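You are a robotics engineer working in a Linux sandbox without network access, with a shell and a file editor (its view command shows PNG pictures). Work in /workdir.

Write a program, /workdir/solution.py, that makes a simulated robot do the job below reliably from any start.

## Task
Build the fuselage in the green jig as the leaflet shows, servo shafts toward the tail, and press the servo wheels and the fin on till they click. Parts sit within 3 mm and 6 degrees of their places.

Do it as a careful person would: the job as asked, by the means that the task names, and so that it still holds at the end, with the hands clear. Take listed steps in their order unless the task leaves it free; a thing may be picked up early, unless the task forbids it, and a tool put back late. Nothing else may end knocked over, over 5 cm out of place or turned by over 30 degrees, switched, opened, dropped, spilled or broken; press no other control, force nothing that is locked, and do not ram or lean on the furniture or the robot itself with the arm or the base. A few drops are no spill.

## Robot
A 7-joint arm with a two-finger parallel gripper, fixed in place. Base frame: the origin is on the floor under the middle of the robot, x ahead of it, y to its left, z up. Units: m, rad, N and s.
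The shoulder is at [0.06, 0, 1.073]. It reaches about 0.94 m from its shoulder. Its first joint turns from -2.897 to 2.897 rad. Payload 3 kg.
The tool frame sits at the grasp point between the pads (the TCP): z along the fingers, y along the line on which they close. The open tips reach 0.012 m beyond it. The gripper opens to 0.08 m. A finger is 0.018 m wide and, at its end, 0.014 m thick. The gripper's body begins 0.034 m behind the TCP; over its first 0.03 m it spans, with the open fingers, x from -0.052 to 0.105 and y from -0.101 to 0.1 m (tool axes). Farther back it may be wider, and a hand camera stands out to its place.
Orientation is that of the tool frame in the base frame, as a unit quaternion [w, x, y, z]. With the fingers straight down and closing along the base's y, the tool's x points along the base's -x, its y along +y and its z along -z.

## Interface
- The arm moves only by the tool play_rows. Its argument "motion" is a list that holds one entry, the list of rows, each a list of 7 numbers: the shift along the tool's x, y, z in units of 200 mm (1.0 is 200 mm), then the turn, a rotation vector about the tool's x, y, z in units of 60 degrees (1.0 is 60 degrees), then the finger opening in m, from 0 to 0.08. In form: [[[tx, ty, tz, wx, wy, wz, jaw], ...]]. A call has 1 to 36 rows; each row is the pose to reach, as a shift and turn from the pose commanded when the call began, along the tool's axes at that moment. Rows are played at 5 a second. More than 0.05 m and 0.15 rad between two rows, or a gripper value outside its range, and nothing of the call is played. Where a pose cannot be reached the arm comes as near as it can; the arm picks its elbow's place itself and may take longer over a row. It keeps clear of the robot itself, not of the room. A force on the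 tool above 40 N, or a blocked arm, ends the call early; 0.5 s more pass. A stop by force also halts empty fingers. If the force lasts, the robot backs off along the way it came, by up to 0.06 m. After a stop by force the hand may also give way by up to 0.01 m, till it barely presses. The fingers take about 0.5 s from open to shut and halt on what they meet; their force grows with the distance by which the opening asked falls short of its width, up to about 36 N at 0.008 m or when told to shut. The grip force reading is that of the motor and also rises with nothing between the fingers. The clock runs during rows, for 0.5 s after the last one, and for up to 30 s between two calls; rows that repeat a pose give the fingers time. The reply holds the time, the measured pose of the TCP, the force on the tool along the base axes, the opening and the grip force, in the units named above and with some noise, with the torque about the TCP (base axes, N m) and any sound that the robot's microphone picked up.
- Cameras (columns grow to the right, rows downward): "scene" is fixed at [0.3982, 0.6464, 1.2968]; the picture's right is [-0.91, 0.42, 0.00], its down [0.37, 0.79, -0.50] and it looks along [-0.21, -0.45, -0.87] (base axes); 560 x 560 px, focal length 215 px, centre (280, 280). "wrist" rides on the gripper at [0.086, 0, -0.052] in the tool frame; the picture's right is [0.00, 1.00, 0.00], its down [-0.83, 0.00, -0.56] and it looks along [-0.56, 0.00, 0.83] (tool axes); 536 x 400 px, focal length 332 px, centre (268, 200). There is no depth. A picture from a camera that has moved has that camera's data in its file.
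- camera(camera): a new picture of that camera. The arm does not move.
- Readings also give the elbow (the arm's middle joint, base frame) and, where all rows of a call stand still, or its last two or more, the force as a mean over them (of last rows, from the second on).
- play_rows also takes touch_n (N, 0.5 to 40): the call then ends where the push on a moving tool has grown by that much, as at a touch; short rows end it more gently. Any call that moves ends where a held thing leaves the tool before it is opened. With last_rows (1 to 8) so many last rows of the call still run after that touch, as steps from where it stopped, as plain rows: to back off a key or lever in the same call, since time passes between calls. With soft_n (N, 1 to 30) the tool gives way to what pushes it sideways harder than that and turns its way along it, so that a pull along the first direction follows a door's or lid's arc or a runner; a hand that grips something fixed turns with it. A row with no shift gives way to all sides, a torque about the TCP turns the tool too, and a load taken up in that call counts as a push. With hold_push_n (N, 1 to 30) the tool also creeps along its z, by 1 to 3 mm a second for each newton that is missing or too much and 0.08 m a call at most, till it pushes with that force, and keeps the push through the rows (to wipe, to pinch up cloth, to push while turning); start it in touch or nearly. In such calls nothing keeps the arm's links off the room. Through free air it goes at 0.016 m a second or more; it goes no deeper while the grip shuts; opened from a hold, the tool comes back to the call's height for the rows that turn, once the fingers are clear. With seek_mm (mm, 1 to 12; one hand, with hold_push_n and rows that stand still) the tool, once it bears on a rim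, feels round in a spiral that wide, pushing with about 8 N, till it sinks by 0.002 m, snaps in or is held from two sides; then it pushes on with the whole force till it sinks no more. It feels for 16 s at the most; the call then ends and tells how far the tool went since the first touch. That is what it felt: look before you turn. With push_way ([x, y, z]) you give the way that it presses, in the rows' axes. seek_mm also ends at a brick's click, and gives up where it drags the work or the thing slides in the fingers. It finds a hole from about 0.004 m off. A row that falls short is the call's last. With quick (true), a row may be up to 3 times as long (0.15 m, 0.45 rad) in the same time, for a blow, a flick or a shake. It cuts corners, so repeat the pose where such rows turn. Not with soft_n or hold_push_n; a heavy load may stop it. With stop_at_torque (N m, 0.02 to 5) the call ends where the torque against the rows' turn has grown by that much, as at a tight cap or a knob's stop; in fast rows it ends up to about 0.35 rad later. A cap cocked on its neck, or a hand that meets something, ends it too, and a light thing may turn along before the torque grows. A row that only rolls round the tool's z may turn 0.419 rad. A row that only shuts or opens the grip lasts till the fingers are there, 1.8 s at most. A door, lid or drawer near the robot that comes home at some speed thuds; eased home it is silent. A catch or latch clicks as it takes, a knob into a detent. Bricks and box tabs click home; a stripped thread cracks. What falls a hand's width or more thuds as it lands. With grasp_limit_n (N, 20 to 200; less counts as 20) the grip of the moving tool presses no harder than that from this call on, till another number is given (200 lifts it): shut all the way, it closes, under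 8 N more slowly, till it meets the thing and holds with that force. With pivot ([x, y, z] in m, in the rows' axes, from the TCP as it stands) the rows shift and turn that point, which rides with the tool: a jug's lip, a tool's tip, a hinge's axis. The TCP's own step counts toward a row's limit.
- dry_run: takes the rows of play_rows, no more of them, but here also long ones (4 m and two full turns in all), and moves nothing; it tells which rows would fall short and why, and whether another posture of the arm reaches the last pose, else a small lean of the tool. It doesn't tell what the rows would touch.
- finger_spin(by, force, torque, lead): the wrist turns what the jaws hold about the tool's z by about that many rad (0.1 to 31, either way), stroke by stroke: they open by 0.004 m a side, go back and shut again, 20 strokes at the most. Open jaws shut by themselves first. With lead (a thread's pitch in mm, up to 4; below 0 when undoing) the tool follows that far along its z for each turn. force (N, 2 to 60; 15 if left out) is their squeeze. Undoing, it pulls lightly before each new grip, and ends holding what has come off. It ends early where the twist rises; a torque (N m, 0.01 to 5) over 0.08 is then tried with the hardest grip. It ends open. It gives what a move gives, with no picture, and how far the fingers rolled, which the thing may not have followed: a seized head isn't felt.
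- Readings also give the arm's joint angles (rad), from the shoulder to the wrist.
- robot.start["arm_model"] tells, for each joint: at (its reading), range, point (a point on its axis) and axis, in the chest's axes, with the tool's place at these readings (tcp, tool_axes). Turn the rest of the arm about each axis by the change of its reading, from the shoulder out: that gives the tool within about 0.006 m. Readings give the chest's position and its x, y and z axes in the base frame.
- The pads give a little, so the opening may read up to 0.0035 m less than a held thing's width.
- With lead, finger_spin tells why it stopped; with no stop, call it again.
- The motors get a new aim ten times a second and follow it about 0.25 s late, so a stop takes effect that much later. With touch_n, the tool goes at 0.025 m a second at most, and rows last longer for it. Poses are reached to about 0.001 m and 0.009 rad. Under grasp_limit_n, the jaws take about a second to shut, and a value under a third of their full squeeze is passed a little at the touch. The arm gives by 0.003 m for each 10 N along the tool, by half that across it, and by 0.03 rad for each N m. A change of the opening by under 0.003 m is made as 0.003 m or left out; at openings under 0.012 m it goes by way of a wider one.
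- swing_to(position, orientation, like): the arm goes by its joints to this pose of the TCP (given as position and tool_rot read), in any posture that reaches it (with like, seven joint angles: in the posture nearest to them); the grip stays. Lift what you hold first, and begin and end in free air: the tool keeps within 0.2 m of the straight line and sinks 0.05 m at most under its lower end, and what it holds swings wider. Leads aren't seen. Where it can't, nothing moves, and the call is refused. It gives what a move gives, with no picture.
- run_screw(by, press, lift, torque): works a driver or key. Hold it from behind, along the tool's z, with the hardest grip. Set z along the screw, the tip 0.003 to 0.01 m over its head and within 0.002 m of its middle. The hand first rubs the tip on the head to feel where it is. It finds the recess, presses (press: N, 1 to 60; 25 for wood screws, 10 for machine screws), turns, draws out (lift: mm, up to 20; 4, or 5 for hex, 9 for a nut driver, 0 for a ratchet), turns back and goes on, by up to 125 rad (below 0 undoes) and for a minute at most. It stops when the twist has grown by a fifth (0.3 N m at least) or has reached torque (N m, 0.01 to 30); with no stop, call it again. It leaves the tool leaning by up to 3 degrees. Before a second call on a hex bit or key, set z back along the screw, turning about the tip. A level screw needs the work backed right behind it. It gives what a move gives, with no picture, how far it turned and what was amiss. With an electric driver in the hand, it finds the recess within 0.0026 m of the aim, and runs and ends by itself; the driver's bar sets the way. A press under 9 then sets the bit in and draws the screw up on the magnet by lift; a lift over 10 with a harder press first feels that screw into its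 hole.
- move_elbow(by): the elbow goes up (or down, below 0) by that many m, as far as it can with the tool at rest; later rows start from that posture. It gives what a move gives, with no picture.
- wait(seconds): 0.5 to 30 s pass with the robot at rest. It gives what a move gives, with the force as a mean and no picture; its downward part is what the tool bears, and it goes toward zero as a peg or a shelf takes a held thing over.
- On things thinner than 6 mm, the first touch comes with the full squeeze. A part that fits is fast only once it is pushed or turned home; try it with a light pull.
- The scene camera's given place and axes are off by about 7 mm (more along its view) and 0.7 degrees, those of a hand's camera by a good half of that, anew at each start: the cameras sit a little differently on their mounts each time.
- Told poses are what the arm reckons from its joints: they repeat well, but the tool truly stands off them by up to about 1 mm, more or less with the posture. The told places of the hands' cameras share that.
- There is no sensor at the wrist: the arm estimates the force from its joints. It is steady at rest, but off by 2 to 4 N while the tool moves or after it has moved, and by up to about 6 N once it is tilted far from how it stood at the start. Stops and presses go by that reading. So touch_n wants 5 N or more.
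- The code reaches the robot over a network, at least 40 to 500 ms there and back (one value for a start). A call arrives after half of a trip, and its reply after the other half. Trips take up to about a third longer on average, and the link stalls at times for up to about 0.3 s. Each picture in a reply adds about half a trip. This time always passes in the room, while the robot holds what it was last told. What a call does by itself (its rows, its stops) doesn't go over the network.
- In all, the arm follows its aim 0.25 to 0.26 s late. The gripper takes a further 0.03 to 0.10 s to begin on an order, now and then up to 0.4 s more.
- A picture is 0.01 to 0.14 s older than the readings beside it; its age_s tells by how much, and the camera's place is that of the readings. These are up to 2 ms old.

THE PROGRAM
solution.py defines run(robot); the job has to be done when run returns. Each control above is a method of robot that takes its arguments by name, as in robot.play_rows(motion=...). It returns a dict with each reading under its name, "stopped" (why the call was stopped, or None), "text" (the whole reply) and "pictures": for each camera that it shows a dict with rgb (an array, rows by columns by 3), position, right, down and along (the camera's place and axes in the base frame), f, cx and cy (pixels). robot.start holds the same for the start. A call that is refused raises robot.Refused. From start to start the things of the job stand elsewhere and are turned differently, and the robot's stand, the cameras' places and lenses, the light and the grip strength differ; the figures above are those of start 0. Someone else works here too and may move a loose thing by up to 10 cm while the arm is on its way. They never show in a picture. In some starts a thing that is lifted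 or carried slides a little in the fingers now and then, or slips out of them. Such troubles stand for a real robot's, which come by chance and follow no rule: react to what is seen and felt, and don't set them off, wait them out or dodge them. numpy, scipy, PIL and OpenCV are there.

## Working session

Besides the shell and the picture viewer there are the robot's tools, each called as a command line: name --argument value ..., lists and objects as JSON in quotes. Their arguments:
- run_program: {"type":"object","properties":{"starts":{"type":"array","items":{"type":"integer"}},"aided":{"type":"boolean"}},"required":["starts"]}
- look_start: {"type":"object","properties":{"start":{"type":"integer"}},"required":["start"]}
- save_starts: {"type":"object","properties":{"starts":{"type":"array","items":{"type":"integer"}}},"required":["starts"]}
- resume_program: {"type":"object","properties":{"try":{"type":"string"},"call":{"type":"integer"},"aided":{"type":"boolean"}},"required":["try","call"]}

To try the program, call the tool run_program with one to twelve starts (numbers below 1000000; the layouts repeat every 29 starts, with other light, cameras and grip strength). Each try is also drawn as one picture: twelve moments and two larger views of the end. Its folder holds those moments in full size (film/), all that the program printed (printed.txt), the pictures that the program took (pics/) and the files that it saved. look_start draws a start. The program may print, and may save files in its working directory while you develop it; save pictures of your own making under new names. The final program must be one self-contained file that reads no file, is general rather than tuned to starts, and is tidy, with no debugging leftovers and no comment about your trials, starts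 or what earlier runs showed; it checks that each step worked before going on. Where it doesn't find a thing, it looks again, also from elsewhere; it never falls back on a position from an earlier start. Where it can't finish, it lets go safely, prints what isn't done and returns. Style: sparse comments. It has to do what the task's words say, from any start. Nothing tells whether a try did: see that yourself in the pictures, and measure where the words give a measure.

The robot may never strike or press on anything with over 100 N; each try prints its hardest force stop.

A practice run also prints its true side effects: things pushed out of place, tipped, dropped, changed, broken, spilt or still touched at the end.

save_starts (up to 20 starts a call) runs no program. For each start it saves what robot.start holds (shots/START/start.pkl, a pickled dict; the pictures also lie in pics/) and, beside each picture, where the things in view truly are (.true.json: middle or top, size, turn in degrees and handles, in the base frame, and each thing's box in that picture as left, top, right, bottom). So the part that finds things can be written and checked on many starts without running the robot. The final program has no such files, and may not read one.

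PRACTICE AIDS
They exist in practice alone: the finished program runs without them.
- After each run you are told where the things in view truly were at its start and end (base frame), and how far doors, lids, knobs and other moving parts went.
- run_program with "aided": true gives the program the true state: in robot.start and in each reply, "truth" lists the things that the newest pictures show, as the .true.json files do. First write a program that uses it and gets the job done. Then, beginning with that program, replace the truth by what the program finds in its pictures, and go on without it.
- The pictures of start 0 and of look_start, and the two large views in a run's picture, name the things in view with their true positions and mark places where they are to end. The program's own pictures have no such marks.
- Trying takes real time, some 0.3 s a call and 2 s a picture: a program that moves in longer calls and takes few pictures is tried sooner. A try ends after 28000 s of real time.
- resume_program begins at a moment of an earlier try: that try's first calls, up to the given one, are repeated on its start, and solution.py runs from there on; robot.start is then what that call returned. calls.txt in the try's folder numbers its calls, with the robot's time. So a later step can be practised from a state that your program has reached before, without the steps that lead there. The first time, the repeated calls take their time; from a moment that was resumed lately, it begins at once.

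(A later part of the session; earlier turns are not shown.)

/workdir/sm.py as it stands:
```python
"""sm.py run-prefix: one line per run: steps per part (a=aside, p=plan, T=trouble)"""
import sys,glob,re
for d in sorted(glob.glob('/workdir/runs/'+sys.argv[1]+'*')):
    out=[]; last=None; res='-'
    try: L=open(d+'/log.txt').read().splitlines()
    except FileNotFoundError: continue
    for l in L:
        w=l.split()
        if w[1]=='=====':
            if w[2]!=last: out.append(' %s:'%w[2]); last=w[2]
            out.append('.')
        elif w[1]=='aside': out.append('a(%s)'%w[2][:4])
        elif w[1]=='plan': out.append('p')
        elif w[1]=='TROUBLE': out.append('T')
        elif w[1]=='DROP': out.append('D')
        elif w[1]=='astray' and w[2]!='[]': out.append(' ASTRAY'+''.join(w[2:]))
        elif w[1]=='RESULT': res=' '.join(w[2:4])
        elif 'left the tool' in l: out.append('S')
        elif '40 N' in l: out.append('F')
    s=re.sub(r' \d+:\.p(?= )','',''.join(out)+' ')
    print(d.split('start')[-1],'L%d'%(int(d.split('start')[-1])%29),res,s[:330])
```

run_program --starts '[111,112,113,114,115,116,117,118,119,120,121,122]' --aided true

```text
start 111: the program ran to its end; ended at 2150 s after 1339 calls; force stops 0; side effects: none; picture: runs/029_start111/film.png
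truly, at the start (base frame, m): forked former middle [0.327, 0.677, 0.781], turned 45.0 degrees; firewall middle [0.406, 0.598, 0.772], turned 45.0 degrees; low former middle [0.486, 0.519, 0.768], turned 45.0 degrees; window former middle [0.565, 0.439, 0.781], turned 45.0 degrees; nose hatch middle [0.736, 0.401, 0.754], turned -146.0 degrees; wing dowel middle [0.468, 0.217, 0.759], turned 45.0 degrees; wing dowel middle [0.497, 0.245, 0.759], turned 45.0 degrees; fuselage side middle [0.206, 0.369, 0.779], turned -45.0 degrees; fuselage side middle [0.248, 0.357, 0.777], turned -46.0 degrees; tail boom middle [0.212, 0.612, 0.766], turned 105.0 degrees; tailplane middle [0.437, 0.157, 0.754], turned 48.0 degrees; micro servo middle [0.74, 0.136, 0.76], turned 110.0 degrees; micro servo middle [0.644, 0.158, 0.76], turned 158.0 degrees; small battery middle [0.556, 0.156, 0.758], turned 92.0 degrees; receiver middle [0.557, 0.006, 0.753], turned -74.0 degrees; servo plate middle [0.838, 0.339, 0.741], turned -85.0 degrees
truly, at the end (base frame, m): forked former middle [0.391, 0.465, 0.782], turned 135.0 degrees; firewall middle [0.263, 0.592, 0.773], turned 135.0 degrees; low former middle [0.455, 0.401, 0.769], turned 135.0 degrees; window former middle [0.327, 0.528, 0.782], turned 135.0 degrees; nose hatch middle [0.292, 0.564, 0.809], turned -45.0 degrees; wing dowel middle [0.379, 0.477, 0.812], turned 135.0 degrees; wing dowel middle [0.338, 0.516, 0.812], turned -45.0 degrees; fuselage side middle [0.337, 0.475, 0.789], turned -45.0 degrees; fuselage side middle [0.381, 0.519, 0.789], turned -45.0 degrees; tail boom middle [0.497, 0.358, 0.79], turned -45.0 degrees; tailplane middle [0.593, 0.262, 0.793], turned -45.0 degrees; micro servo middle [0.434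, 0.445, 0.802], turned -45.0 degrees; micro servo middle [0.41, 0.42, 0.802], turned -45.0 degrees; receiver middle [0.36, 0.496, 0.78], turned -45.0 degrees; servo plate middle [0.422, 0.433, 0.801], turned 135.0 degrees; servo wheel middle [0.438, 0.441, 0.819], turned -48.0 degrees
truly, parts that move: vice jaw slides from 0 (shut) to 80 (open) mm: 0 at the start, 0 to 0 on the way, 0 at the end; vice handle turns from 0 (shut) to 7200 (open) degrees: 0 at the start, 0 to 0 on the way, 0 at the end
solution.py:2306: UserWarning: Gimbal lock detected. Setting third angle to zero since it is not possible to uniquely determine all angles.
  log('plan' if home else 'aside', part.name, plan.target, plan.hold.grip.tool, plan.hold.grip.width, plan.hold.opening, plan.opening, plan.hold.rough, plan.cost)  # dev
Setback: the grip on the servo plate failed
RESULT []

start 112: the program ran to its end; ended at 2037 s after 1265 calls; force stops 0; side effects: none; picture: runs/029_start112/film.png
truly, at the start (base frame, m): forked former middle [0.221, 0.783, 0.781], turned 45.0 degrees; firewall middle [0.3, 0.704, 0.772], turned 45.0 degrees; low former middle [0.379, 0.625, 0.768], turned 45.0 degrees; window former middle [0.459, 0.545, 0.781], turned 45.0 degrees; nose hatch middle [0.728, 0.572, 0.754], turned -3.0 degrees; wing dowel middle [0.362, 0.323, 0.759], turned 45.0 degrees; wing dowel middle [0.391, 0.351, 0.759], turned 45.0 degrees; fuselage side middle [0.1, 0.475, 0.779], turned -45.0 degrees; fuselage side middle [0.132, 0.507, 0.779], turned -45.0 degrees; tail boom middle [0.284, 0.529, 0.773], turned -47.0 degrees; tailplane middle [0.295, 0.278, 0.754], turned 44.0 degrees; micro servo middle [0.465, 0.062, 0.756], turned -146.0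 degrees; micro servo middle [0.457, 0.115, 0.756], turned 149.0 degrees; small battery middle [0.529, 0.277, 0.76], turned 133.0 degrees; receiver middle [0.642, 0.222, 0.761], turned -122.0 degrees; servo plate middle [0.426, 0.189, 0.752], turned 58.0 degrees
truly, at the end (base frame, m): forked former middle [0.285, 0.571, 0.782], turned 135.0 degrees; firewall middle [0.157, 0.698, 0.773], turned -45.0 degrees; low former middle [0.348, 0.507, 0.769], turned 135.0 degrees; window former middle [0.221, 0.634, 0.782], turned -45.0 degrees; nose hatch middle [0.186, 0.669, 0.809], turned -45.0 degrees; wing dowel middle [0.274, 0.584, 0.812], turned -45.0 degrees; wing dowel middle [0.233, 0.622, 0.812], turned -45.0 degrees; fuselage side middle [0.231, 0.581, 0.789], turned -45.0 degrees; fuselage side middle [0.275, 0.625, 0.789], turned -45.0 degrees; tail boom middle [0.391, 0.465, 0.79], turned -45.0 degrees; tailplane middle [0.485, 0.369, 0.793], turned -45.0 degrees; micro servo middle [0.328, 0.551, 0.802], turned -45.0 degrees; micro servo middle [0.304, 0.527, 0.802], turned -45.0 degrees; small battery middle [0.189, 0.666, 0.775], turned 135.0 degrees; receiver middle [0.253, 0.603, 0.78], turned 135.0 degrees; servo plate middle [0.316, 0.539, 0.8], turned 135.0 degrees
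truly, parts that move: vice jaw slides from 0 (shut) to 80 (open) mm: 0 at the start, 0 to 0 on the way, 0 at the end
Setback: the servo wheel has moved
Setback: the fin does not go in
RESULT []

start 113: the program ran to its end; ended at 1956 s after 1090 calls; force stops 0; side effects: none; picture: runs/029_start113/film.png
truly, at the start (base frame, m): forked former middle [0.327, 0.677, 0.781], turned 45.0 degrees; firewall middle [0.406, 0.598, 0.772], turned 45.0 degrees; low former middle [0.486, 0.519, 0.768], turned 45.0 degrees; window former middle [0.565, 0.439, 0.781], turned 45.0 degrees; nose hatch middle [0.68, 0.378, 0.754], turned 39.0 degrees; wing dowel middle [0.468, 0.217, 0.759], turned 45.0 degrees; wing dowel middle [0.497, 0.245, 0.759], turned 45.0 degrees; fuselage side middle [0.206, 0.369, 0.779], turned -45.0 degrees; fuselage side middle [0.238, 0.401, 0.779], turned -45.0 degrees; tail boom middle [0.204, 0.513, 0.771], turned -43.0 degrees; tailplane middle [0.43, 0.149, 0.754], turned 50.0 degrees; micro servo middle [0.763, 0.128, 0.756], turned 15.0 degrees; micro servo middle [0.681, 0.145, 0.76], turned -11.0 degrees; small battery middle [0.558, 0.163, 0.756], turned -153.0 degrees; receiver middle [0.731, 0.293, 0.765], turned 145.0 degrees; servo plate middle [0.822, 0.418, 0.741], turned -73.0 degrees
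truly, at the end (base frame, m): forked former middle [0.391, 0.464, 0.782], turned -45.0 degrees; firewall middle [0.264, 0.592, 0.773], turned -45.0 degrees; low former middle [0.454, 0.401, 0.769], turned 135.0 degrees; window former middle [0.327, 0.528, 0.782], turned 135.0 degrees; nose hatch middle [0.291, 0.564, 0.809], turned -45.0 degrees; wing dowel middle [0.378, 0.476, 0.812], turned -45.0 degrees; wing dowel middle [0.339, 0.517, 0.812], turned -45.0 degrees; fuselage side middle [0.337, 0.474, 0.789], turned -45.0 degrees; fuselage side middle [0.381, 0.518, 0.789], turned -45.0 degrees; tail boom middle [0.496, 0.359, 0.79], turned -45.0 degrees; tailplane middle [0.592, 0.264, 0.793], turned -45.0 degrees; micro servo middle [0.435, 0.446, 0.802], turned -45.0 degrees; micro servo middle [0.411, 0.422, 0.802], turned -45.0 degrees; receiver middle [0.359, 0.497, 0.78], turned 135.0 degrees; servo plate middle [0.423, 0.433, 0.8], turned 135.0 degrees; servo wheel middle [0.415, 0.418, 0.819], turned -155.0 degrees
Setback: the servo plate has moved
RESULT []

start 114: the program ran to its end; ended at 1891 s after 1141 calls; force stops 0; side effects: none; picture: runs/029_start114/film.png
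truly, at the start (base frame, m): forked former middle [0.256, 0.677, 0.781], turned 45.0 degrees; firewall middle [0.336, 0.598, 0.772], turned 45.0 degrees; low former middle [0.415, 0.518, 0.768], turned 45.0 degrees; window former middle [0.494, 0.439, 0.781], turned 45.0 degrees; nose hatch middle [0.598, 0.329, 0.754], turned -130.0 degrees; wing dowel middle [0.398, 0.217, 0.759], turned 45.0 degrees; wing dowel middle [0.426, 0.245, 0.759], turned 45.0 degrees; fuselage side middle [0.136, 0.369, 0.779], turned -45.0 degrees; fuselage side middle [0.167, 0.401, 0.779], turned -45.0 degrees; tail boom middle [0.205, 0.441, 0.772], turned -45.0 degrees; tailplane middle [0.363, 0.158, 0.754], turned 51.0 degrees; micro servo middle [0.213, 0.239, 0.756], turned 140.0 degrees; micro servo middle [0.554, -0.01, 0.756], turned -85.0 degrees; small battery middle [0.709, 0.158, 0.759], turned -101.0 degrees; receiver middle [0.606, 0.157, 0.765], turned 9.0 degrees; servo plate middle [0.793, 0.404, 0.741], turned -178.0 degrees
truly, at the end (base frame, m): forked former middle [0.319, 0.466, 0.782], turned -45.0 degrees; firewall middle [0.192, 0.593, 0.773], turned -45.0 degrees; low former middle [0.383, 0.401, 0.769], turned 135.0 degrees; window former middle [0.255, 0.529, 0.782], turned -45.0 degrees; nose hatch middle [0.221, 0.564, 0.809], turned -45.0 degrees; wing dowel middle [0.308, 0.477, 0.812], turned 135.0 degrees; wing dowel middle [0.267, 0.516, 0.812], turned -45.0 degrees; fuselage side middle [0.266, 0.475, 0.789], turned -45.0 degrees; fuselage side middle [0.31, 0.519, 0.789], turned -45.0 degrees; tail boom middle [0.425, 0.359, 0.79], turned -45.0 degrees; tailplane middle [0.52, 0.264, 0.793], turned -45.0 degrees; micro servo middle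 [0.339, 0.42, 0.802], turned -45.0 degrees; micro servo middle [0.363, 0.445, 0.802], turned -45.0 degrees; small battery middle [0.225, 0.56, 0.775], turned 135.0 degrees; receiver middle [0.289, 0.496, 0.78], turned 135.0 degrees; servo plate middle [0.351, 0.433, 0.8], turned -45.0 degrees
Setback: the grip on the servo failed
RESULT []

start 115: the program ran to its end; ended at 3038 s after 1548 calls; force stops 0; side effects: none; picture: runs/029_start115/film.png
truly, at the start (base frame, m): forked former middle [0.221, 0.712, 0.781], turned 45.0 degrees; firewall middle [0.3, 0.633, 0.772], turned 45.0 degrees; low former middle [0.379, 0.554, 0.768], turned 45.0 degrees; window former middle [0.459, 0.475, 0.781], turned 45.0 degrees; nose hatch middle [0.756, 0.371, 0.754], turned -17.0 degrees; wing dowel middle [0.362, 0.252, 0.759], turned 45.0 degrees; wing dowel middle [0.391, 0.281, 0.759], turned 45.0 degrees; fuselage side middle [0.06, 0.409, 0.775], turned -40.0 degrees; fuselage side middle [0.132, 0.436, 0.779], turned -45.0 degrees; tail boom middle [0.17, 0.477, 0.772], turned -45.0 degrees; tailplane middle [0.317, 0.207, 0.754], turned 45.0 degrees; micro servo middle [0.383, 0.112, 0.756], turned 33.0 degrees; micro servo middle [0.667, 0.229, 0.76], turned -33.0 degrees; small battery middle [0.562, 0.37, 0.756], turned -94.0 degrees; receiver middle [0.761, 0.253, 0.748], turned 57.0 degrees; servo plate middle [0.586, 0.25, 0.753], turned -36.0 degrees
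truly, at the end (base frame, m): forked former middle [0.284, 0.5, 0.782], turned -45.0 degrees; firewall middle [0.157, 0.627, 0.773], turned -45.0 degrees; low former middle [0.348, 0.436, 0.769], turned -45.0 degrees; window former middle [0.221, 0.564, 0.782], turned -45.0 degrees; nose hatch middle [0.185, 0.599, 0.809], turned -45.0 degrees; wing dowel middle [0.272, 0.512, 0.812], turned 135.0 degrees; wing dowel middle [0.232, 0.552, 0.812], turned -45.0 degrees; fuselage side middle [0.23, 0.51, 0.789], turned -45.0 degrees; fuselage side middle [0.274, 0.554, 0.789], turned -45.0 degrees; tail boom middle [0.39, 0.394, 0.79], turned -45.0 degrees; tailplane middle [0.485, 0.299, 0.793], turned -45.0 degrees; micro servo middle [0.303, 0.456, 0.802], turned -45.0 degrees; micro servo middle [0.327, 0.48, 0.802], turned -45.0 degrees; small battery middle [0.189, 0.595, 0.775], turned -45.0 degrees; receiver middle [0.253, 0.533, 0.78], turned -46.0 degrees; servo plate middle [0.315, 0.468, 0.801], turned 135.0 degrees
Setback: the low former slipped out of the fingers
Setback: the grip on the low former failed
solution.py:2306: UserWarning: Gimbal lock detected. Setting third angle to zero since it is not possible to uniquely determine all angles.
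  log('plan' if home else 'aside', part.name, plan.target, plan.hold.grip.tool, plan.hold.grip.width, plan.hold.opening, plan.opening, plan.hold.rough, plan.cost)  # dev
Setback: the side slipped out of the fingers
Setback: the servo slipped out of the fingers
Setback: the tailplane slipped out of the fingers
RESULT []

start 116: the program ran to its end; ended at 2116 s after 1163 calls; force stops 0; side effects: none; picture: runs/029_start116/film.png
truly, at the start (base frame, m): forked former middle [0.221, 0.783, 0.781], turned 45.0 degrees; firewall middle [0.3, 0.704, 0.772], turned 45.0 degrees; low former middle [0.379, 0.625, 0.768], turned 45.0 degrees; window former middle [0.459, 0.545, 0.781], turned 45.0 degrees; nose hatch middle [0.719, 0.49, 0.754], turned 98.0 degrees; wing dowel middle [0.362, 0.323, 0.759], turned 45.0 degrees; wing dowel middle [0.391, 0.351, 0.759], turned 45.0 degrees; fuselage side middle [0.1, 0.475, 0.779], turned -45.0 degrees; fuselage side middle [0.132, 0.507, 0.779], turned -45.0 degrees; tail boom middle [0.15, 0.644, 0.77], turned -52.0 degrees; tailplane middle [0.317, 0.277, 0.754], turned 45.0 degrees; micro servo middle [0.595, 0.43, 0.756], turned -158.0 degrees; micro servo middle [0.467, 0.083, 0.756], turned -54.0 degrees; small battery middle [0.393, 0.163, 0.751], turned 133.0 degrees; receiver middle [0.506, 0.473, 0.761], turned -62.0 degrees; servo plate middle [0.575, 0.316, 0.753], turned 58.0 degrees
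truly, at the end (base frame, m): forked former middle [0.284, 0.571, 0.782], turned 135.0 degrees; firewall middle [0.157, 0.698, 0.773], turned -45.0 degrees; low former middle [0.348, 0.507, 0.769], turned 135.0 degrees; window former middle [0.221, 0.634, 0.782], turned 135.0 degrees; nose hatch middle [0.186, 0.669, 0.809], turned -45.0 degrees; wing dowel middle [0.273, 0.583, 0.812], turned -45.0 degrees; wing dowel middle [0.233, 0.622, 0.812], turned 135.0 degrees; fuselage side middle [0.231, 0.58, 0.789], turned -45.0 degrees; fuselage side middle [0.275, 0.624, 0.789], turned -45.0 degrees; tail boom middle [0.391, 0.464, 0.79], turned -45.0 degrees; tailplane middle [0.486, 0.369, 0.793], turned -45.0 degrees; micro servo middle [0.327, 0.551, 0.802], turned -45.0 degrees; micro servo middle [0.304, 0.526, 0.802], turned -45.0 degrees; small battery middle [0.189, 0.666, 0.775], turned 135.0 degrees; receiver middle [0.253, 0.602, 0.78], turned -45.0 degrees; servo plate middle [0.316, 0.538, 0.8], turned 135.0 degrees
solution.py:2306: UserWarning: Gimbal lock detected. Setting third angle to zero since it is not possible to uniquely determine all angles.
  log('plan' if home else 'aside', part.name, plan.target, plan.hold.grip.tool, plan.hold.grip.width, plan.hold.opening, plan.opening, plan.hold.rough, plan.cost)  # dev
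RESULT []

start 117: the program ran to its end; ended at 1982 s after 1180 calls; force stops 0; side effects: none; picture: runs/029_start117/film.png
truly, at the start (base frame, m): forked former middle [0.292, 0.641, 0.781], turned 45.0 degrees; firewall middle [0.371, 0.562, 0.772], turned 45.0 degrees; low former middle [0.45, 0.483, 0.768], turned 45.0 degrees; window former middle [0.529, 0.404, 0.781], turned 45.0 degrees; nose hatch middle [0.77, 0.432, 0.754], turned -78.0 degrees; wing dowel middle [0.433, 0.182, 0.759], turned 45.0 degrees; wing dowel middle [0.461, 0.21, 0.759], turned 45.0 degrees; fuselage side middle [0.171, 0.334, 0.779], turned -45.0 degrees; fuselage side middle [0.203, 0.366, 0.779], turned -45.0 degrees; tail boom middle [0.229, 0.503, 0.771], turned 112.0 degrees; tailplane middle [0.387, 0.136, 0.754], turned 45.0 degrees; micro servo middle [0.479, 0.06, 0.759], turned -62.0 degrees; micro servo middle [0.508, 0.144, 0.756], turned -127.0 degrees; small battery middle [0.601, 0.155, 0.76], turned 27.0 degrees; receiver middle [0.681, 0.093, 0.765], turned -129.0 degrees; servo plate middle [0.413, 0.111, 0.757], turned -123.0 degrees
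truly, at the end (base frame, m): forked former middle [0.355, 0.429, 0.782], turned 135.0 degrees; firewall middle [0.228, 0.556, 0.773], turned 135.0 degrees; low former middle [0.419, 0.366, 0.769], turned 135.0 degrees; window former middle [0.292, 0.493, 0.782], turned -45.0 degrees; nose hatch middle [0.256, 0.528, 0.809], turned -45.0 degrees; wing dowel middle [0.344, 0.441, 0.812], turned 135.0 degrees; wing dowel middle [0.304, 0.48, 0.812], turned -45.0 degrees; fuselage side middle [0.302, 0.439, 0.789], turned -45.0 degrees; fuselage side middle [0.346, 0.483, 0.789], turned -45.0 degrees; tail boom middle [0.461, 0.323, 0.79], turned -45.0 degrees; tailplane middle [0.557, 0.228, 0.793], turned -45.0 degrees; micro servo middle [0.374, 0.385, 0.802], turned -45.0 degrees; micro servo middle [0.398, 0.409, 0.802], turned -45.0 degrees; receiver middle [0.323, 0.461, 0.78], turned 135.0 degrees; servo plate middle [0.387, 0.397, 0.8], turned -45.0 degrees; servo wheel middle [0.402, 0.405, 0.819], turned -79.0 degrees
truly, parts that move: vice jaw slides from 0 (shut) to 80 (open) mm: 0 at the start, 0 to 0 on the way, 0 at the end; vice handle turns from 0 (shut) to 7200 (open) degrees: 0 at the start, 0 to 0 on the way, 0 at the end
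Setback: the servo plate slipped out of the fingers
RESULT []

start 118: the program ran to its end; ended at 1840 s after 1127 calls; force stops 0; side effects: none; picture: runs/029_start118/film.png
truly, at the start (base frame, m): forked former middle [0.362, 0.641, 0.781], turned 45.0 degrees; firewall middle [0.442, 0.562, 0.772], turned 45.0 degrees; low former middle [0.521, 0.483, 0.768], turned 45.0 degrees; window former middle [0.6, 0.404, 0.781], turned 45.0 degrees; nose hatch middle [0.724, 0.32, 0.754], turned 129.0 degrees; wing dowel middle [0.504, 0.182, 0.759], turned 45.0 degrees; wing dowel middle [0.532, 0.21, 0.759], turned 45.0 degrees; fuselage side middle [0.243, 0.332, 0.779], turned -45.0 degrees; fuselage side middle [0.294, 0.376, 0.777], turned -42.0 degrees; tail boom middle [0.558, 0.529, 0.754], turned -39.0 degrees; tailplane middle [0.458, 0.136, 0.754], turned 45.0 degrees; micro servo middle [0.428, 0.264, 0.756], turned 65.0 degrees; micro servo middle [0.712, 0.24, 0.756], turned 137.0 degrees; small battery middle [0.711, 0.11, 0.76], turned -52.0 degrees; receiver middle [0.833, 0.404, 0.761], turned -90.0 degrees; servo plate middle [0.501, 0.088, 0.757], turned -23.0 degrees
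truly, at the end (base frame, m): forked former middle [0.426, 0.429, 0.782], turned -45.0 degrees; firewall middle [0.299, 0.557, 0.773], turned 135.0 degrees; low former middle [0.489, 0.366, 0.769], turned -45.0 degrees; window former middle [0.362, 0.493, 0.782], turned -45.0 degrees; nose hatch middle [0.327, 0.528, 0.809], turned -45.0 degrees; wing dowel middle [0.415, 0.442, 0.812], turned 135.0 degrees; wing dowel middle [0.374, 0.481, 0.812], turned -45.0 degrees; fuselage side middle [0.372, 0.439, 0.789], turned -45.0 degrees; fuselage side middle [0.416, 0.483, 0.789], turned -45.0 degrees; tail boom middle [0.531, 0.324, 0.79], turned -45.0 degrees; tailplane middle [0.627, 0.229, 0.793], turned -45.0 degrees; micro servo middle [0.469, 0.409, 0.802], turned -45.0 degrees; micro servo middle [0.445, 0.385, 0.802], turned -45.0 degrees; receiver middle [0.395, 0.462, 0.78], turned 135.0 degrees; servo plate middle [0.457, 0.397, 0.801], turned 135.0 degrees; servo wheel middle [0.449, 0.381, 0.819], turned -38.0 degrees
Setback: the servo wheel has moved
RESULT []

start 119: the program ran to its end; ended at 2162 s after 1242 calls; force stops 0; side effects: none; picture: runs/029_start119/film.png
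truly, at the start (base frame, m): forked former middle [0.221, 0.712, 0.781], turned 45.0 degrees; firewall middle [0.3, 0.633, 0.772], turned 45.0 degrees; low former middle [0.379, 0.554, 0.768], turned 45.0 degrees; window former middle [0.459, 0.475, 0.781], turned 45.0 degrees; nose hatch middle [0.575, 0.434, 0.754], turned -59.0 degrees; wing dowel middle [0.362, 0.252, 0.759], turned 45.0 degrees; wing dowel middle [0.391, 0.281, 0.759], turned 45.0 degrees; fuselage side middle [0.1, 0.405, 0.779], turned -45.0 degrees; fuselage side middle [0.141, 0.438, 0.779], turned -40.0 degrees; tail boom middle [0.254, 0.48, 0.771], turned -36.0 degrees; tailplane middle [0.319, 0.18, 0.754], turned 41.0 degrees; micro servo middle [0.478, -0.018, 0.756], turned 57.0 degrees; micro servo middle [0.523, 0.232, 0.76], turned 2.0 degrees; small battery middle [0.442, 0.025, 0.756], turned 131.0 degrees; receiver middle [0.538, 0.34, 0.761], turned 41.0 degrees; servo plate middle [0.612, 0.19, 0.753], turned -64.0 degrees
truly, at the end (base frame, m): forked former middle [0.285, 0.501, 0.782], turned -45.0 degrees; firewall middle [0.157, 0.628, 0.773], turned 135.0 degrees; low former middle [0.348, 0.437, 0.769], turned -45.0 degrees; window former middle [0.221, 0.564, 0.782], turned -45.0 degrees; nose hatch middle [0.185, 0.599, 0.809], turned -45.0 degrees; wing dowel middle [0.273, 0.513, 0.812], turned 135.0 degrees; wing dowel middle [0.232, 0.551, 0.812], turned -45.0 degrees; fuselage side middle [0.231, 0.51, 0.789], turned -45.0 degrees; fuselage side middle [0.275, 0.554, 0.789], turned -45.0 degrees; tail boom middle [0.391, 0.394, 0.79], turned -45.0 degrees; tailplane middle [0.486, 0.298, 0.793], turned -45.0 degrees; micro servo middle [0.303, 0.456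, 0.802], turned -45.0 degrees; micro servo middle [0.328, 0.48, 0.802], turned -45.0 degrees; small battery middle [0.19, 0.596, 0.775], turned -45.0 degrees; receiver middle [0.253, 0.532, 0.78], turned -45.0 degrees; servo plate middle [0.316, 0.468, 0.8], turned -45.0 degrees
truly, parts that move: vice jaw slides from 0 (shut) to 80 (open) mm: 0 at the start, 0 to 0 on the way, 0 at the end; vice handle turns from 0 (shut) to 7200 (open) degrees: 0 at the start, 0 to 0 on the way, 0 at the end
Setback: the fingers met something by the battery
Setback: the battery slipped out of the fingers
Setback: the hand is caught: stopped in row 1: the force on the tool changed by as much as was asked; the commanded pose now lies on the row's line, as far along as the tool got
RESULT []

start 120: the program ran to its end; ended at 1871 s after 1164 calls; force stops 0; side effects: none; picture: runs/029_start120/film.png
truly, at the start (base frame, m): forked former middle [0.257, 0.677, 0.781], turned 45.0 degrees; firewall middle [0.336, 0.598, 0.772], turned 45.0 degrees; low former middle [0.415, 0.518, 0.768], turned 45.0 degrees; window former middle [0.494, 0.439, 0.781], turned 45.0 degrees; nose hatch middle [0.787, 0.353, 0.754], turned -59.0 degrees; wing dowel middle [0.398, 0.217, 0.759], turned 45.0 degrees; wing dowel middle [0.426, 0.245, 0.759], turned 45.0 degrees; fuselage side middle [0.145, 0.381, 0.777], turned -45.0 degrees; fuselage side middle [0.168, 0.401, 0.779], turned -45.0 degrees; tail boom middle [0.205, 0.441, 0.772], turned -45.0 degrees; tailplane middle [0.352, 0.171, 0.754], turned 45.0 degrees; micro servo middle [0.657, 0.234, 0.76], turned 150.0 degrees; micro servo middle [0.673, 0.178, 0.76], turned -110.0 degrees; small battery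 middle [0.545, 0.163, 0.76], turned 128.0 degrees; receiver middle [0.644, 0.334, 0.761], turned -24.0 degrees; servo plate middle [0.345, 0.167, 0.757], turned -66.0 degrees
truly, at the end (base frame, m): forked former middle [0.32, 0.464, 0.782], turned -45.0 degrees; firewall middle [0.193, 0.592, 0.773], turned -45.0 degrees; low former middle [0.383, 0.401, 0.769], turned 135.0 degrees; window former middle [0.256, 0.528, 0.782], turned 135.0 degrees; nose hatch middle [0.221, 0.564, 0.809], turned -45.0 degrees; wing dowel middle [0.308, 0.477, 0.812], turned 135.0 degrees; wing dowel middle [0.268, 0.516, 0.812], turned -45.0 degrees; fuselage side middle [0.266, 0.474, 0.789], turned -45.0 degrees; fuselage side middle [0.31, 0.519, 0.789], turned -45.0 degrees; tail boom middle [0.426, 0.359, 0.79], turned -45.0 degrees; tailplane middle [0.521, 0.263, 0.793], turned -45.0 degrees; micro servo middle [0.339, 0.42, 0.802], turned -45.0 degrees; micro servo middle [0.363, 0.444, 0.802], turned -45.0 degrees; small battery middle [0.225, 0.56, 0.775], turned 135.0 degrees; receiver middle [0.288, 0.497, 0.78], turned 135.0 degrees; servo plate middle [0.351, 0.432, 0.8], turned -45.0 degrees
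truly, parts that move: vice jaw slides from 0 (shut) to 80 (open) mm: 0 at the start, 0 to 0 on the way, 0 at the end; vice handle turns from 0 (shut) to 7200 (open) degrees: 0 at the start, 0 to 0 on the way, 0 at the end
Setback: the servo wheel does not go in
RESULT []

start 121: the program ran to its end; ended at 1850 s after 1090 calls; force stops 0; side effects: none; picture: runs/029_start121/film.png
truly, at the start (base frame, m): forked former middle [0.292, 0.712, 0.781], turned 45.0 degrees; firewall middle [0.371, 0.633, 0.772], turned 45.0 degrees; low former middle [0.45, 0.554, 0.768], turned 45.0 degrees; window former middle [0.529, 0.475, 0.781], turned 45.0 degrees; nose hatch middle [0.662, 0.446, 0.754], turned 61.0 degrees; wing dowel middle [0.433, 0.252, 0.759], turned 45.0 degrees; wing dowel middle [0.461, 0.281, 0.759], turned 45.0 degrees; fuselage side middle [0.187, 0.363, 0.776], turned -42.0 degrees; fuselage side middle [0.176, 0.455, 0.777], turned -33.0 degrees; tail boom middle [0.24, 0.477, 0.772], turned -45.0 degrees; tailplane middle [0.396, 0.19, 0.754], turned 45.0 degrees; micro servo middle [0.812, 0.418, 0.756], turned -144.0 degrees; micro servo middle [0.413, 0.357, 0.756], turned -41.0 degrees; small battery middle [0.781, 0.503, 0.756], turned 142.0 degrees; receiver middle [0.683, 0.274, 0.765], turned -165.0 degrees; servo plate middle [0.625, 0.201, 0.753], turned 32.0 degrees
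truly, at the end (base frame, m): forked former middle [0.356, 0.5, 0.782], turned -45.0 degrees; firewall middle [0.228, 0.627, 0.773], turned -45.0 degrees; low former middle [0.419, 0.436, 0.769], turned -45.0 degrees; window former middle [0.292, 0.563, 0.782], turned 135.0 degrees; nose hatch middle [0.256, 0.598, 0.809], turned -45.0 degrees; wing dowel middle [0.344, 0.512, 0.812], turned 135.0 degrees; wing dowel middle [0.303, 0.55, 0.812], turned -45.0 degrees; fuselage side middle [0.302, 0.509, 0.789], turned -45.0 degrees; fuselage side middle [0.346, 0.553, 0.789], turned -45.0 degrees; tail boom middle [0.461, 0.394, 0.79], turned -45.0 degrees; tailplane middle [0.557, 0.299, 0.793], turned -45.0 degrees; micro servo middle [0.398, 0.479, 0.802], turned -45.0 degrees; micro servo middle [0.374, 0.455, 0.802], turned -45.0 degrees; small battery middle [0.26, 0.595, 0.775], turned -44.0 degrees; receiver middle [0.324, 0.532, 0.78], turned 135.0 degrees; servo plate middle [0.387, 0.467, 0.801], turned -45.0 degrees
RESULT []

start 122: the program ran to its end; ended at 1984 s after 1086 calls; force stops 0; side effects: none; picture: runs/029_start122/film.png
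truly, at the start (base frame, m): forked former middle [0.221, 0.712, 0.781], turned 45.0 degrees; firewall middle [0.301, 0.633, 0.772], turned 45.0 degrees; low former middle [0.38, 0.554, 0.768], turned 45.0 degrees; window former middle [0.459, 0.474, 0.781], turned 45.0 degrees; nose hatch middle [0.755, 0.367, 0.754], turned 179.0 degrees; wing dowel middle [0.362, 0.252, 0.759], turned 45.0 degrees; wing dowel middle [0.391, 0.28, 0.759], turned 45.0 degrees; fuselage side middle [0.1, 0.404, 0.779], turned -45.0 degrees; fuselage side middle [0.132, 0.436, 0.779], turned -45.0 degrees; tail boom middle [0.17, 0.477, 0.772], turned -45.0 degrees; tailplane middle [0.293, 0.197, 0.754], turned 45.0 degrees; micro servo middle [0.472, 0.403, 0.756], turned -136.0 degrees; micro servo middle [0.629, 0.201, 0.76], turned 141.0 degrees; small battery middle [0.394, 0.069, 0.756], turned -62.0 degrees; receiver middle [0.522, 0.035, 0.763], turned -81.0 degrees; servo plate middle [0.525, 0.214, 0.745], turned -40.0 degrees
truly, at the end (base frame, m): forked former middle [0.285, 0.5, 0.782], turned -45.0 degrees; firewall middle [0.158, 0.627, 0.773], turned 135.0 degrees; low former middle [0.348, 0.436, 0.769], turned 135.0 degrees; window former middle [0.221, 0.563, 0.782], turned -45.0 degrees; nose hatch middle [0.185, 0.599, 0.809], turned -44.0 degrees; wing dowel middle [0.273, 0.511, 0.812], turned 135.0 degrees; wing dowel middle [0.232, 0.55, 0.812], turned 135.0 degrees; fuselage side middle [0.231, 0.509, 0.789], turned -45.0 degrees; fuselage side middle [0.275, 0.553, 0.789], turned -45.0 degrees; tail boom middle [0.391, 0.394, 0.79], turned -45.0 degrees; tailplane middle [0.486, 0.298, 0.793], turned -45.0 degrees; micro servo middle [0.304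, 0.455, 0.802], turned -45.0 degrees; micro servo middle [0.328, 0.479, 0.802], turned -45.0 degrees; small battery middle [0.19, 0.596, 0.775], turned 135.0 degrees; receiver middle [0.253, 0.532, 0.78], turned 135.0 degrees; servo plate middle [0.316, 0.467, 0.801], turned 135.0 degrees
truly, parts that move: vice jaw slides from 0 (shut) to 80 (open) mm: 0 at the start, 0 to 0 on the way, 0 at the end; vice handle turns from 0 (shut) to 7200 (open) degrees: 0 at the start, 0 to 0 on the way, 0 at the end
RESULT []
```

```bash
cd /workdir; cp -r src src_029; python3 fin.py 029; python3 sm.py 029 | cut -c1-260
```

```text
start111 
start112  12:(-0.6 -2.0 0.5 t0 y-19) 15:(-0.3 1.6 0.0 t9 y0) 17:(-1.0 -1.2 0.0 t0 y0)
start113  12:? 13:? 18:?
start114  2:(-1.5 -0.0 0.5 t3 y0) 3:(-1.7 -0.7 0.0 t3 y0) 4:(-1.9 -0.0 0.0 t3 y0) 12:? 13:? 14:(-1.0 -1.4 0.0 t9 y0) 17:(-1.9 -0.7 0.0 t0 y0) 18:(-1.7 -0.7 0.0 t0 y0)
start115  12:? 13:?
start116  16:(1.6 -0.4 -0.5 t0 y0) 18:?
start117 
start118  12:? 13:? 18:?
start119  11:(-1.3 -1.4 0.0 t0 y0) 12:(-1.1 -1.4 0.5 t0 y30) 13:(-1.1 -1.4 0.5 t0 y22)
start120 
start121  10:(0.1 -1.8 0.0 t0 y0) 11:(0.1 -1.7 0.0 t0 y0) 12:? 13:? 14:(0.7 -1.8 0.0 t9 y0) 16:(1.3 -1.1 -0.5 t0 y0) 18:?
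start122  14:(0.0 -2.1 0.0 t9 y0)
111 L24 []  0:.a(boom).p 1:.a(rece).p 9:.a(serv)T.p 16:.p.a(hatc).p 18:.p. ASTRAY['receiver','dowel'] 15:. 
112 L25 []  0:.a(boom).p 12:.pT.p 14:.p. 16:.a(hatc).p 18:.pT.p. 
113 L26 []  9:.a(serv)T.p 18:.p. 
114 L27 []  0:.a(batt).p 10:.p.T.. 18:.p. 
115 L28 []  1:.a(rece).a(rece).p 5:.pST.a(low)T.a(low).a(boom).a(boom).a(low).p 6:.pST.a(side).a(side).p 11:.pST.a(serv).a(serv).p 17:.pST.p 18:.p. 
116 L0 []  0:.a(boom).a(batt).a(batt).p 18:.p. 
117 L1 []  0:.a(boom).p 9:.pST.p 13:.p. 16:.a(hatc).p 18:.p. 
118 L2 []  1:.a(rece).p 12:.pT.p 18:.p. 
119 L3 []  0:.a(boom).pT.pST.a(batt).p 6:.pT.p 18:.p. 
120 L4 []  13:.pT.p 16:.a(hatc).p 18:.p. 
121 L5 []  9:.p.. 18:.p. 
122 L6 []  16:.a(hatc).p 18:.p. 
```

View /workdir/runs/029_start115/film.png

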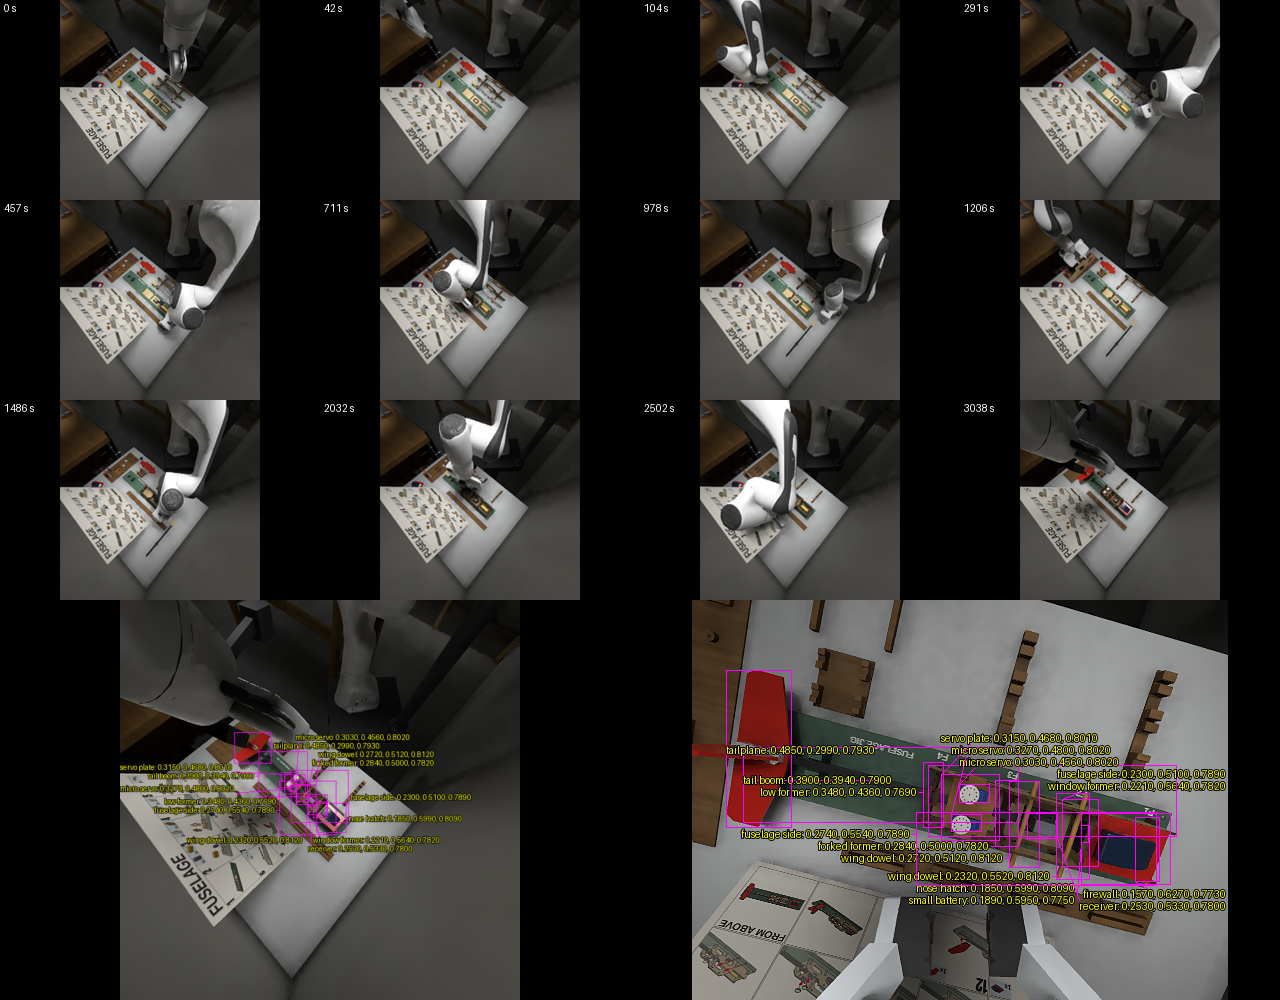

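```bash
cd /workdir && for s in 112 113 114 118 119 120 111; do echo "== $s"; grep -n "TROUBLE" runs/029_start$s/log.txt | cut -c1-100; done; echo; grep -B22 "fin does not" runs/029_start112/log.txt | cut -c1-130; echo; grep -B24 "wheel does not" runs/029_start120/log.txt | cut -c1-130
```

```text
== 112
339:606 TROUBLE the servo wheel has moved 
662:1191 TROUBLE the fin does not go in 
== 113
252:425 TROUBLE the servo plate has moved 
== 114
323:562 TROUBLE the grip on the servo failed 
== 118
341:608 TROUBLE the servo wheel has moved 
== 119
55:88 TROUBLE the fingers met something by the battery 
66:114 TROUBLE the battery slipped out of the fingers 
219:405 TROUBLE the hand is caught: stopped in row 1: the force on the tool changed by as much as wa
== 120
410:658 TROUBLE the servo wheel does not go in 
== 111
283:508 TROUBLE the grip on the servo plate failed 

1174 in hand False [0.8 0.0 0.4|0.0 1.0 -0.0]
1175 !! play_rows it sank and bears again, or is held from two sides 
1175 bore 10 {'seek_mm': 3} 4.83 [-0.4, 0.3, 0.5] [2.0 0.2 -4.8|0.2 0.7 0.0]
1176 bore 3 {} 4.93 [-0.9, 1.0, 2.9] [-0.1 0.4 -4.9|0.0 0.2 0.0]
1177 bore 4 {} 4.83 [-0.9, 0.3, 5.3] [-0.3 0.4 -4.8|0.0 0.2 0.0]
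1180 drift [-0.0 -0.0 -0.0|-0.1 -0.0 -0.0] 0.73 451.81
1180   firm 0.65 0.38 slid 0.71 0.39 3.53
1180 in hand True [0.9 0.0 0.4|0.0 1.2 -0.0]
1180 base boom 0.64 [0.2 -0.2 -0.1|0.2 0.2 -0.1]
1183 drift [0.0 0.1 0.1|-0.0 -0.0 -0.1] 0.74 488.31
1183   firm 0.69 0.42 slid 0.73 0.42 1.33
1183 in hand False [0.1 0.0 0.2|0.0 0.2 -0.0]
1183 base boom 0.69 [0.4 -0.1 -0.1|0.2 0.2 -0.1]
1184 lined up [0.2 0.7 -0.6|-0.2 0.1 0.0]
1185 !! play_rows TOUCH 
1185 pushed 4.76 [0.7, 0.6, 1.3] [0.2 1.0 -4.8|0.0 0.2 0.0]
1187 drift [0.1 0.1 0.1|-0.0 0.0 -0.1] 0.74 414.72
1187   firm 0.71 0.44 slid 0.74 0.45 1.15
1187 in hand False [0.1 0.0 0.2|0.0 0.2 -0.0]
1188 bore 10 {'seek_mm': 3} 3.79 [0.9, -2.1, 9.3] [2.6 1.4 -3.8|0.1 -0.5 1.0]
1189 bore 3 {} 4.19 [-0.5, 0.7, 2.0] [0.9 -0.5 -4.2|-0.4 -0.1 -1.0]
1190 bore 4 {} 4.19 [-0.8, 0.1, 3.8] [-0.4 -0.0 -4.2|-0.0 0.4 -0.2]
1191 TROUBLE the fin does not go in 

639 pushed 2.57 [-0.3, -1.1, 3.3] [0.1 0.1 -2.6|0.2 -0.2 -0.2]
641 drift [0.0 -0.2 -0.2|0.0 0.0 -0.1] 0.61 208.11
641   firm 0.39 0.27 slid 0.39 0.27 0.33
641 in hand False [-0.2 0.1 -0.3|-0.0 -0.3 0.0]
642 bore 10 {'seek_mm': 3} 2.15 [1.2, -0.8, 9.2] [-1.8 0.2 -2.2|0.1 0.2 1.0]
643 bore 3 {} 2.45 [-0.3, -0.6, 3.7] [-1.1 -0.6 -2.4|0.1 -0.3 -1.0]
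644 bore 4 {} 2.35 [-0.4, -0.4, 2.3] [0.2 -0.3 -2.3|0.1 0.2 -0.5]
647 drift [0.0 -0.2 0.1|0.0 0.0 -0.0] 0.63 289.76
647   firm 0.39 0.33 slid 0.40 0.33 0.49
647 in hand False [-0.3 0.2 -0.4|0.0 -0.3 0.0]
647 base servo 0.57 [-0.1 0.3 -0.2|1.1 -0.0 -0.3]
650 drift [-0.1 -0.1 -0.2|-0.0 -0.0 -0.0] 0.61 278.47
650   firm 0.36 0.32 slid 0.35 0.32 0.49
650 in hand False [-0.3 0.2 -0.4|0.0 -0.3 0.0]
650 base servo 0.57 [-0.1 0.3 -0.2|1.1 -0.0 -0.3]
651 lined up [-0.7 0.4 0.3|0.1 -0.3 -0.0]
652 !! play_rows TOUCH 
652 pushed 3.00 [0.6, 0.0, 5.0] [0.8 0.1 -3.0|0.1 -0.3 0.1]
654 drift [-0.2 -0.1 -0.1|-0.0 -0.0 -0.0] 0.63 209.18
654   firm 0.37 0.29 slid 0.38 0.29 0.50
654 in hand False [-0.3 0.2 -0.4|0.1 -0.3 0.0]
655 bore 10 {'seek_mm': 3} 2.26 [-0.5, 1.6, 9.1] [-2.0 1.1 -2.3|0.4 0.1 -0.2]
656 bore 3 {} 2.76 [-0.4, 0.7, 3.3] [-0.3 0.8 -2.8|-0.2 -0.4 0.4]
657 bore 4 {} 2.46 [-0.3, 0.2, 3.9] [-0.5 -0.2 -2.5|-0.1 0.1 -0.2]
658 TROUBLE the servo wheel does not go in 
```

```bash
cd /workdir && for s in 112 113 118; do echo "== $s"; grep -B5 -A9 "has moved" runs/029_start$s/log.txt | grep -v drift | cut -c1-150; done; echo; grep -B32 -A8 "grip on the servo failed" runs/029_start114/log.txt | grep -v drift | cut -c1-130
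```

```text
== 112
601 find servo wheel (624.6 -62.0 4.0|155.8 -0.0 0.0) 0.82 0.89 1.18 2
601 plan servo wheel (230.5 17.0 74.0|0.0 0.0 0.0) (0.0 0.0 15.2|-120.0 0.0 -180.0) 21 35.00 35.00 False 0.98
606 pre-grasp 0.03 -0.99 [0.0 -0.1 -0.1|0.0 -0.0 -0.0]
606 TROUBLE the servo wheel has moved 
608 ===== 12 servo wheel clock 997.80 cpu 69.48 real 1341.30
617 find servo wheel (576.3 -37.9 4.0|83.8 0.0 -0.0) 0.84 0.91 1.20 2
624 find servo wheel (576.4 -38.1 4.0|86.1 -0.0 0.0) 0.81 0.92 1.18 2
624 plan servo wheel (230.5 17.0 74.0|0.0 0.0 0.0) (0.0 0.0 15.2|-90.0 0.0 180.0) 21 35.00 35.00 False 0.98
== 113
420 find servo plate (518.3 271.1 1.4|-27.7 0.0 0.0) 0.73 0.82 1.06 2
420 aside servo plate (-80.0 -140.0 6.6|-60.0 0.0 8.0) (0.0 18.2 14.0|90.0 30.0 180.0) 52 66.00 66.00 True 10.67
425 pre-grasp 0.04 -0.86 [-0.4 -0.0 0.3|0.3 0.1 0.6]
425 TROUBLE the servo plate has moved 
427 ===== 9 servo plate clock 764.90 cpu 57.16 real 995.69
435 find servo plate (554.4 232.6 1.5|154.0 -0.1 0.0) 0.72 0.86 1.06 2
442 find servo plate (554.3 232.8 1.5|154.1 -0.0 -0.0) 0.75 0.83 1.08 2
454 squared 252 0 66.00 [0.4, 1.1, 3.6]
== 118
603 find servo wheel (580.7 -132.1 4.0|-9.6 0.0 0.0) 0.82 0.95 1.20 2
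603 plan servo wheel (230.5 17.0 74.0|0.0 0.0 0.0) (0.0 0.0 15.2|-90.0 0.0 180.0) 21 35.00 35.00 False 0.98
608 pre-grasp 0.02 -0.94 [-0.1 -0.1 -0.1|-0.0 -0.1 0.0]
608 TROUBLE the servo wheel has moved 
610 ===== 12 servo wheel clock 1023.40 cpu 73.50 real 1381.12
620 find servo wheel (607.3 -117.1 4.0|-47.8 0.0 -0.0) 0.83 0.90 1.19 2
627 find servo wheel (607.2 -117.2 4.0|-50.7 0.0 -0.0) 0.81 0.94 1.19 2
627 plan servo wheel (230.5 17.0 74.0|0.0 0.0 0.0) (0.0 0.0 17.2|-30.0 0.0 180.0) 21 43.00 35.00 False 1.21

509 check servo plate 0.61 0.75 [-0.3 0.2 0.0|-0.1 0.1 0.0]
510 ===== 10 servo clock 883.30 cpu 63.32 real 1147.63
517 find servo (680.7 -170.4 16.0|-40.1 0.0 0.4) 0.52 0.69 0.80 2
517 plan servo (225.0 17.0 62.0|0.0 0.0 0.0) (-4.4 0.0 15.2|0.0 -20.0 180.0) 11.80 25.80 53.80 False 3.38
522 pre-grasp 0.60 0.50 [-0.3 -0.0 -0.2|-0.3 0.1 0.1]
524 down False False 31.32 [1.3, -0.5, 1.0] [-0.0 0.4 0.0|0.2 -0.2 -0.0]
526 gripped 11.20 11.80 [2.1, 0.8, 0.9] [-0.2 0.4 0.1|0.1 0.3 0.0]
532   firm 0.54 0.25 slid 0.54 0.25 0.05
532 in hand False [0.2 -0.0 0.1|-0.0 0.4 -0.0]
532 base servo plate 0.65 [-0.4 0.2 0.2|-0.1 0.1 0.0]
535   firm 0.56 0.17 slid 0.56 0.17 0.04
535 in hand False [0.1 -0.0 0.1|-0.1 0.4 0.0]
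535 base servo plate 0.59 [-0.3 0.2 0.1|-0.0 -0.1 0.1]
536 lined up [0.2 -0.6 -0.3|-0.3 -0.0 -0.1]
538 pushed -0.51 [0.3, -0.6, 0.9] [0.3 -0.0 0.7|-0.3 -0.0 -0.1]
538 centre [-0.1, -0.2, 0.0]
545 check servo 0.50 0.42 [-0.4 -3.2 -0.3|-0.2 0.3 0.1]
546 ===== 10 servo clock 950.90 cpu 65.95 real 1261.50
553 find servo (224.8 13.8 61.6|0.1 -0.2 -0.6) 0.48 0.66 0.73 2
557 pre-grasp 0.43 0.71 [0.1 -0.0 0.5|0.3 0.1 0.2]
559 down False False 76.79 [0.6, 1.0, 2.1] [0.0 -0.5 0.1|-0.0 -0.1 0.1]
561 gripped 26.80 22.80 [1.8, -0.1, 2.0] [0.0 -0.2 0.4|-0.0 -0.1 0.1]
562 TROUBLE the grip on the servo failed 
564 ===== 10 servo clock 974.60 cpu 67.36 real 1296.10
572 find servo (223.5 13.8 62.0|0.2 -0.1 -0.3) 0.50 0.51 0.68 2
579 pre-grasp 0.43 0.57 [-0.0 0.3 0.1|-0.0 -0.0 -0.4]
581 down False False 76.57 [1.2, 0.5, 1.0] [0.2 0.4 -0.1|-0.0 -0.2 -0.0]
583 gripped 21.80 22.80 [0.4, 1.4, 2.1] [0.0 0.3 0.5|-0.1 -0.1 -0.0]
```

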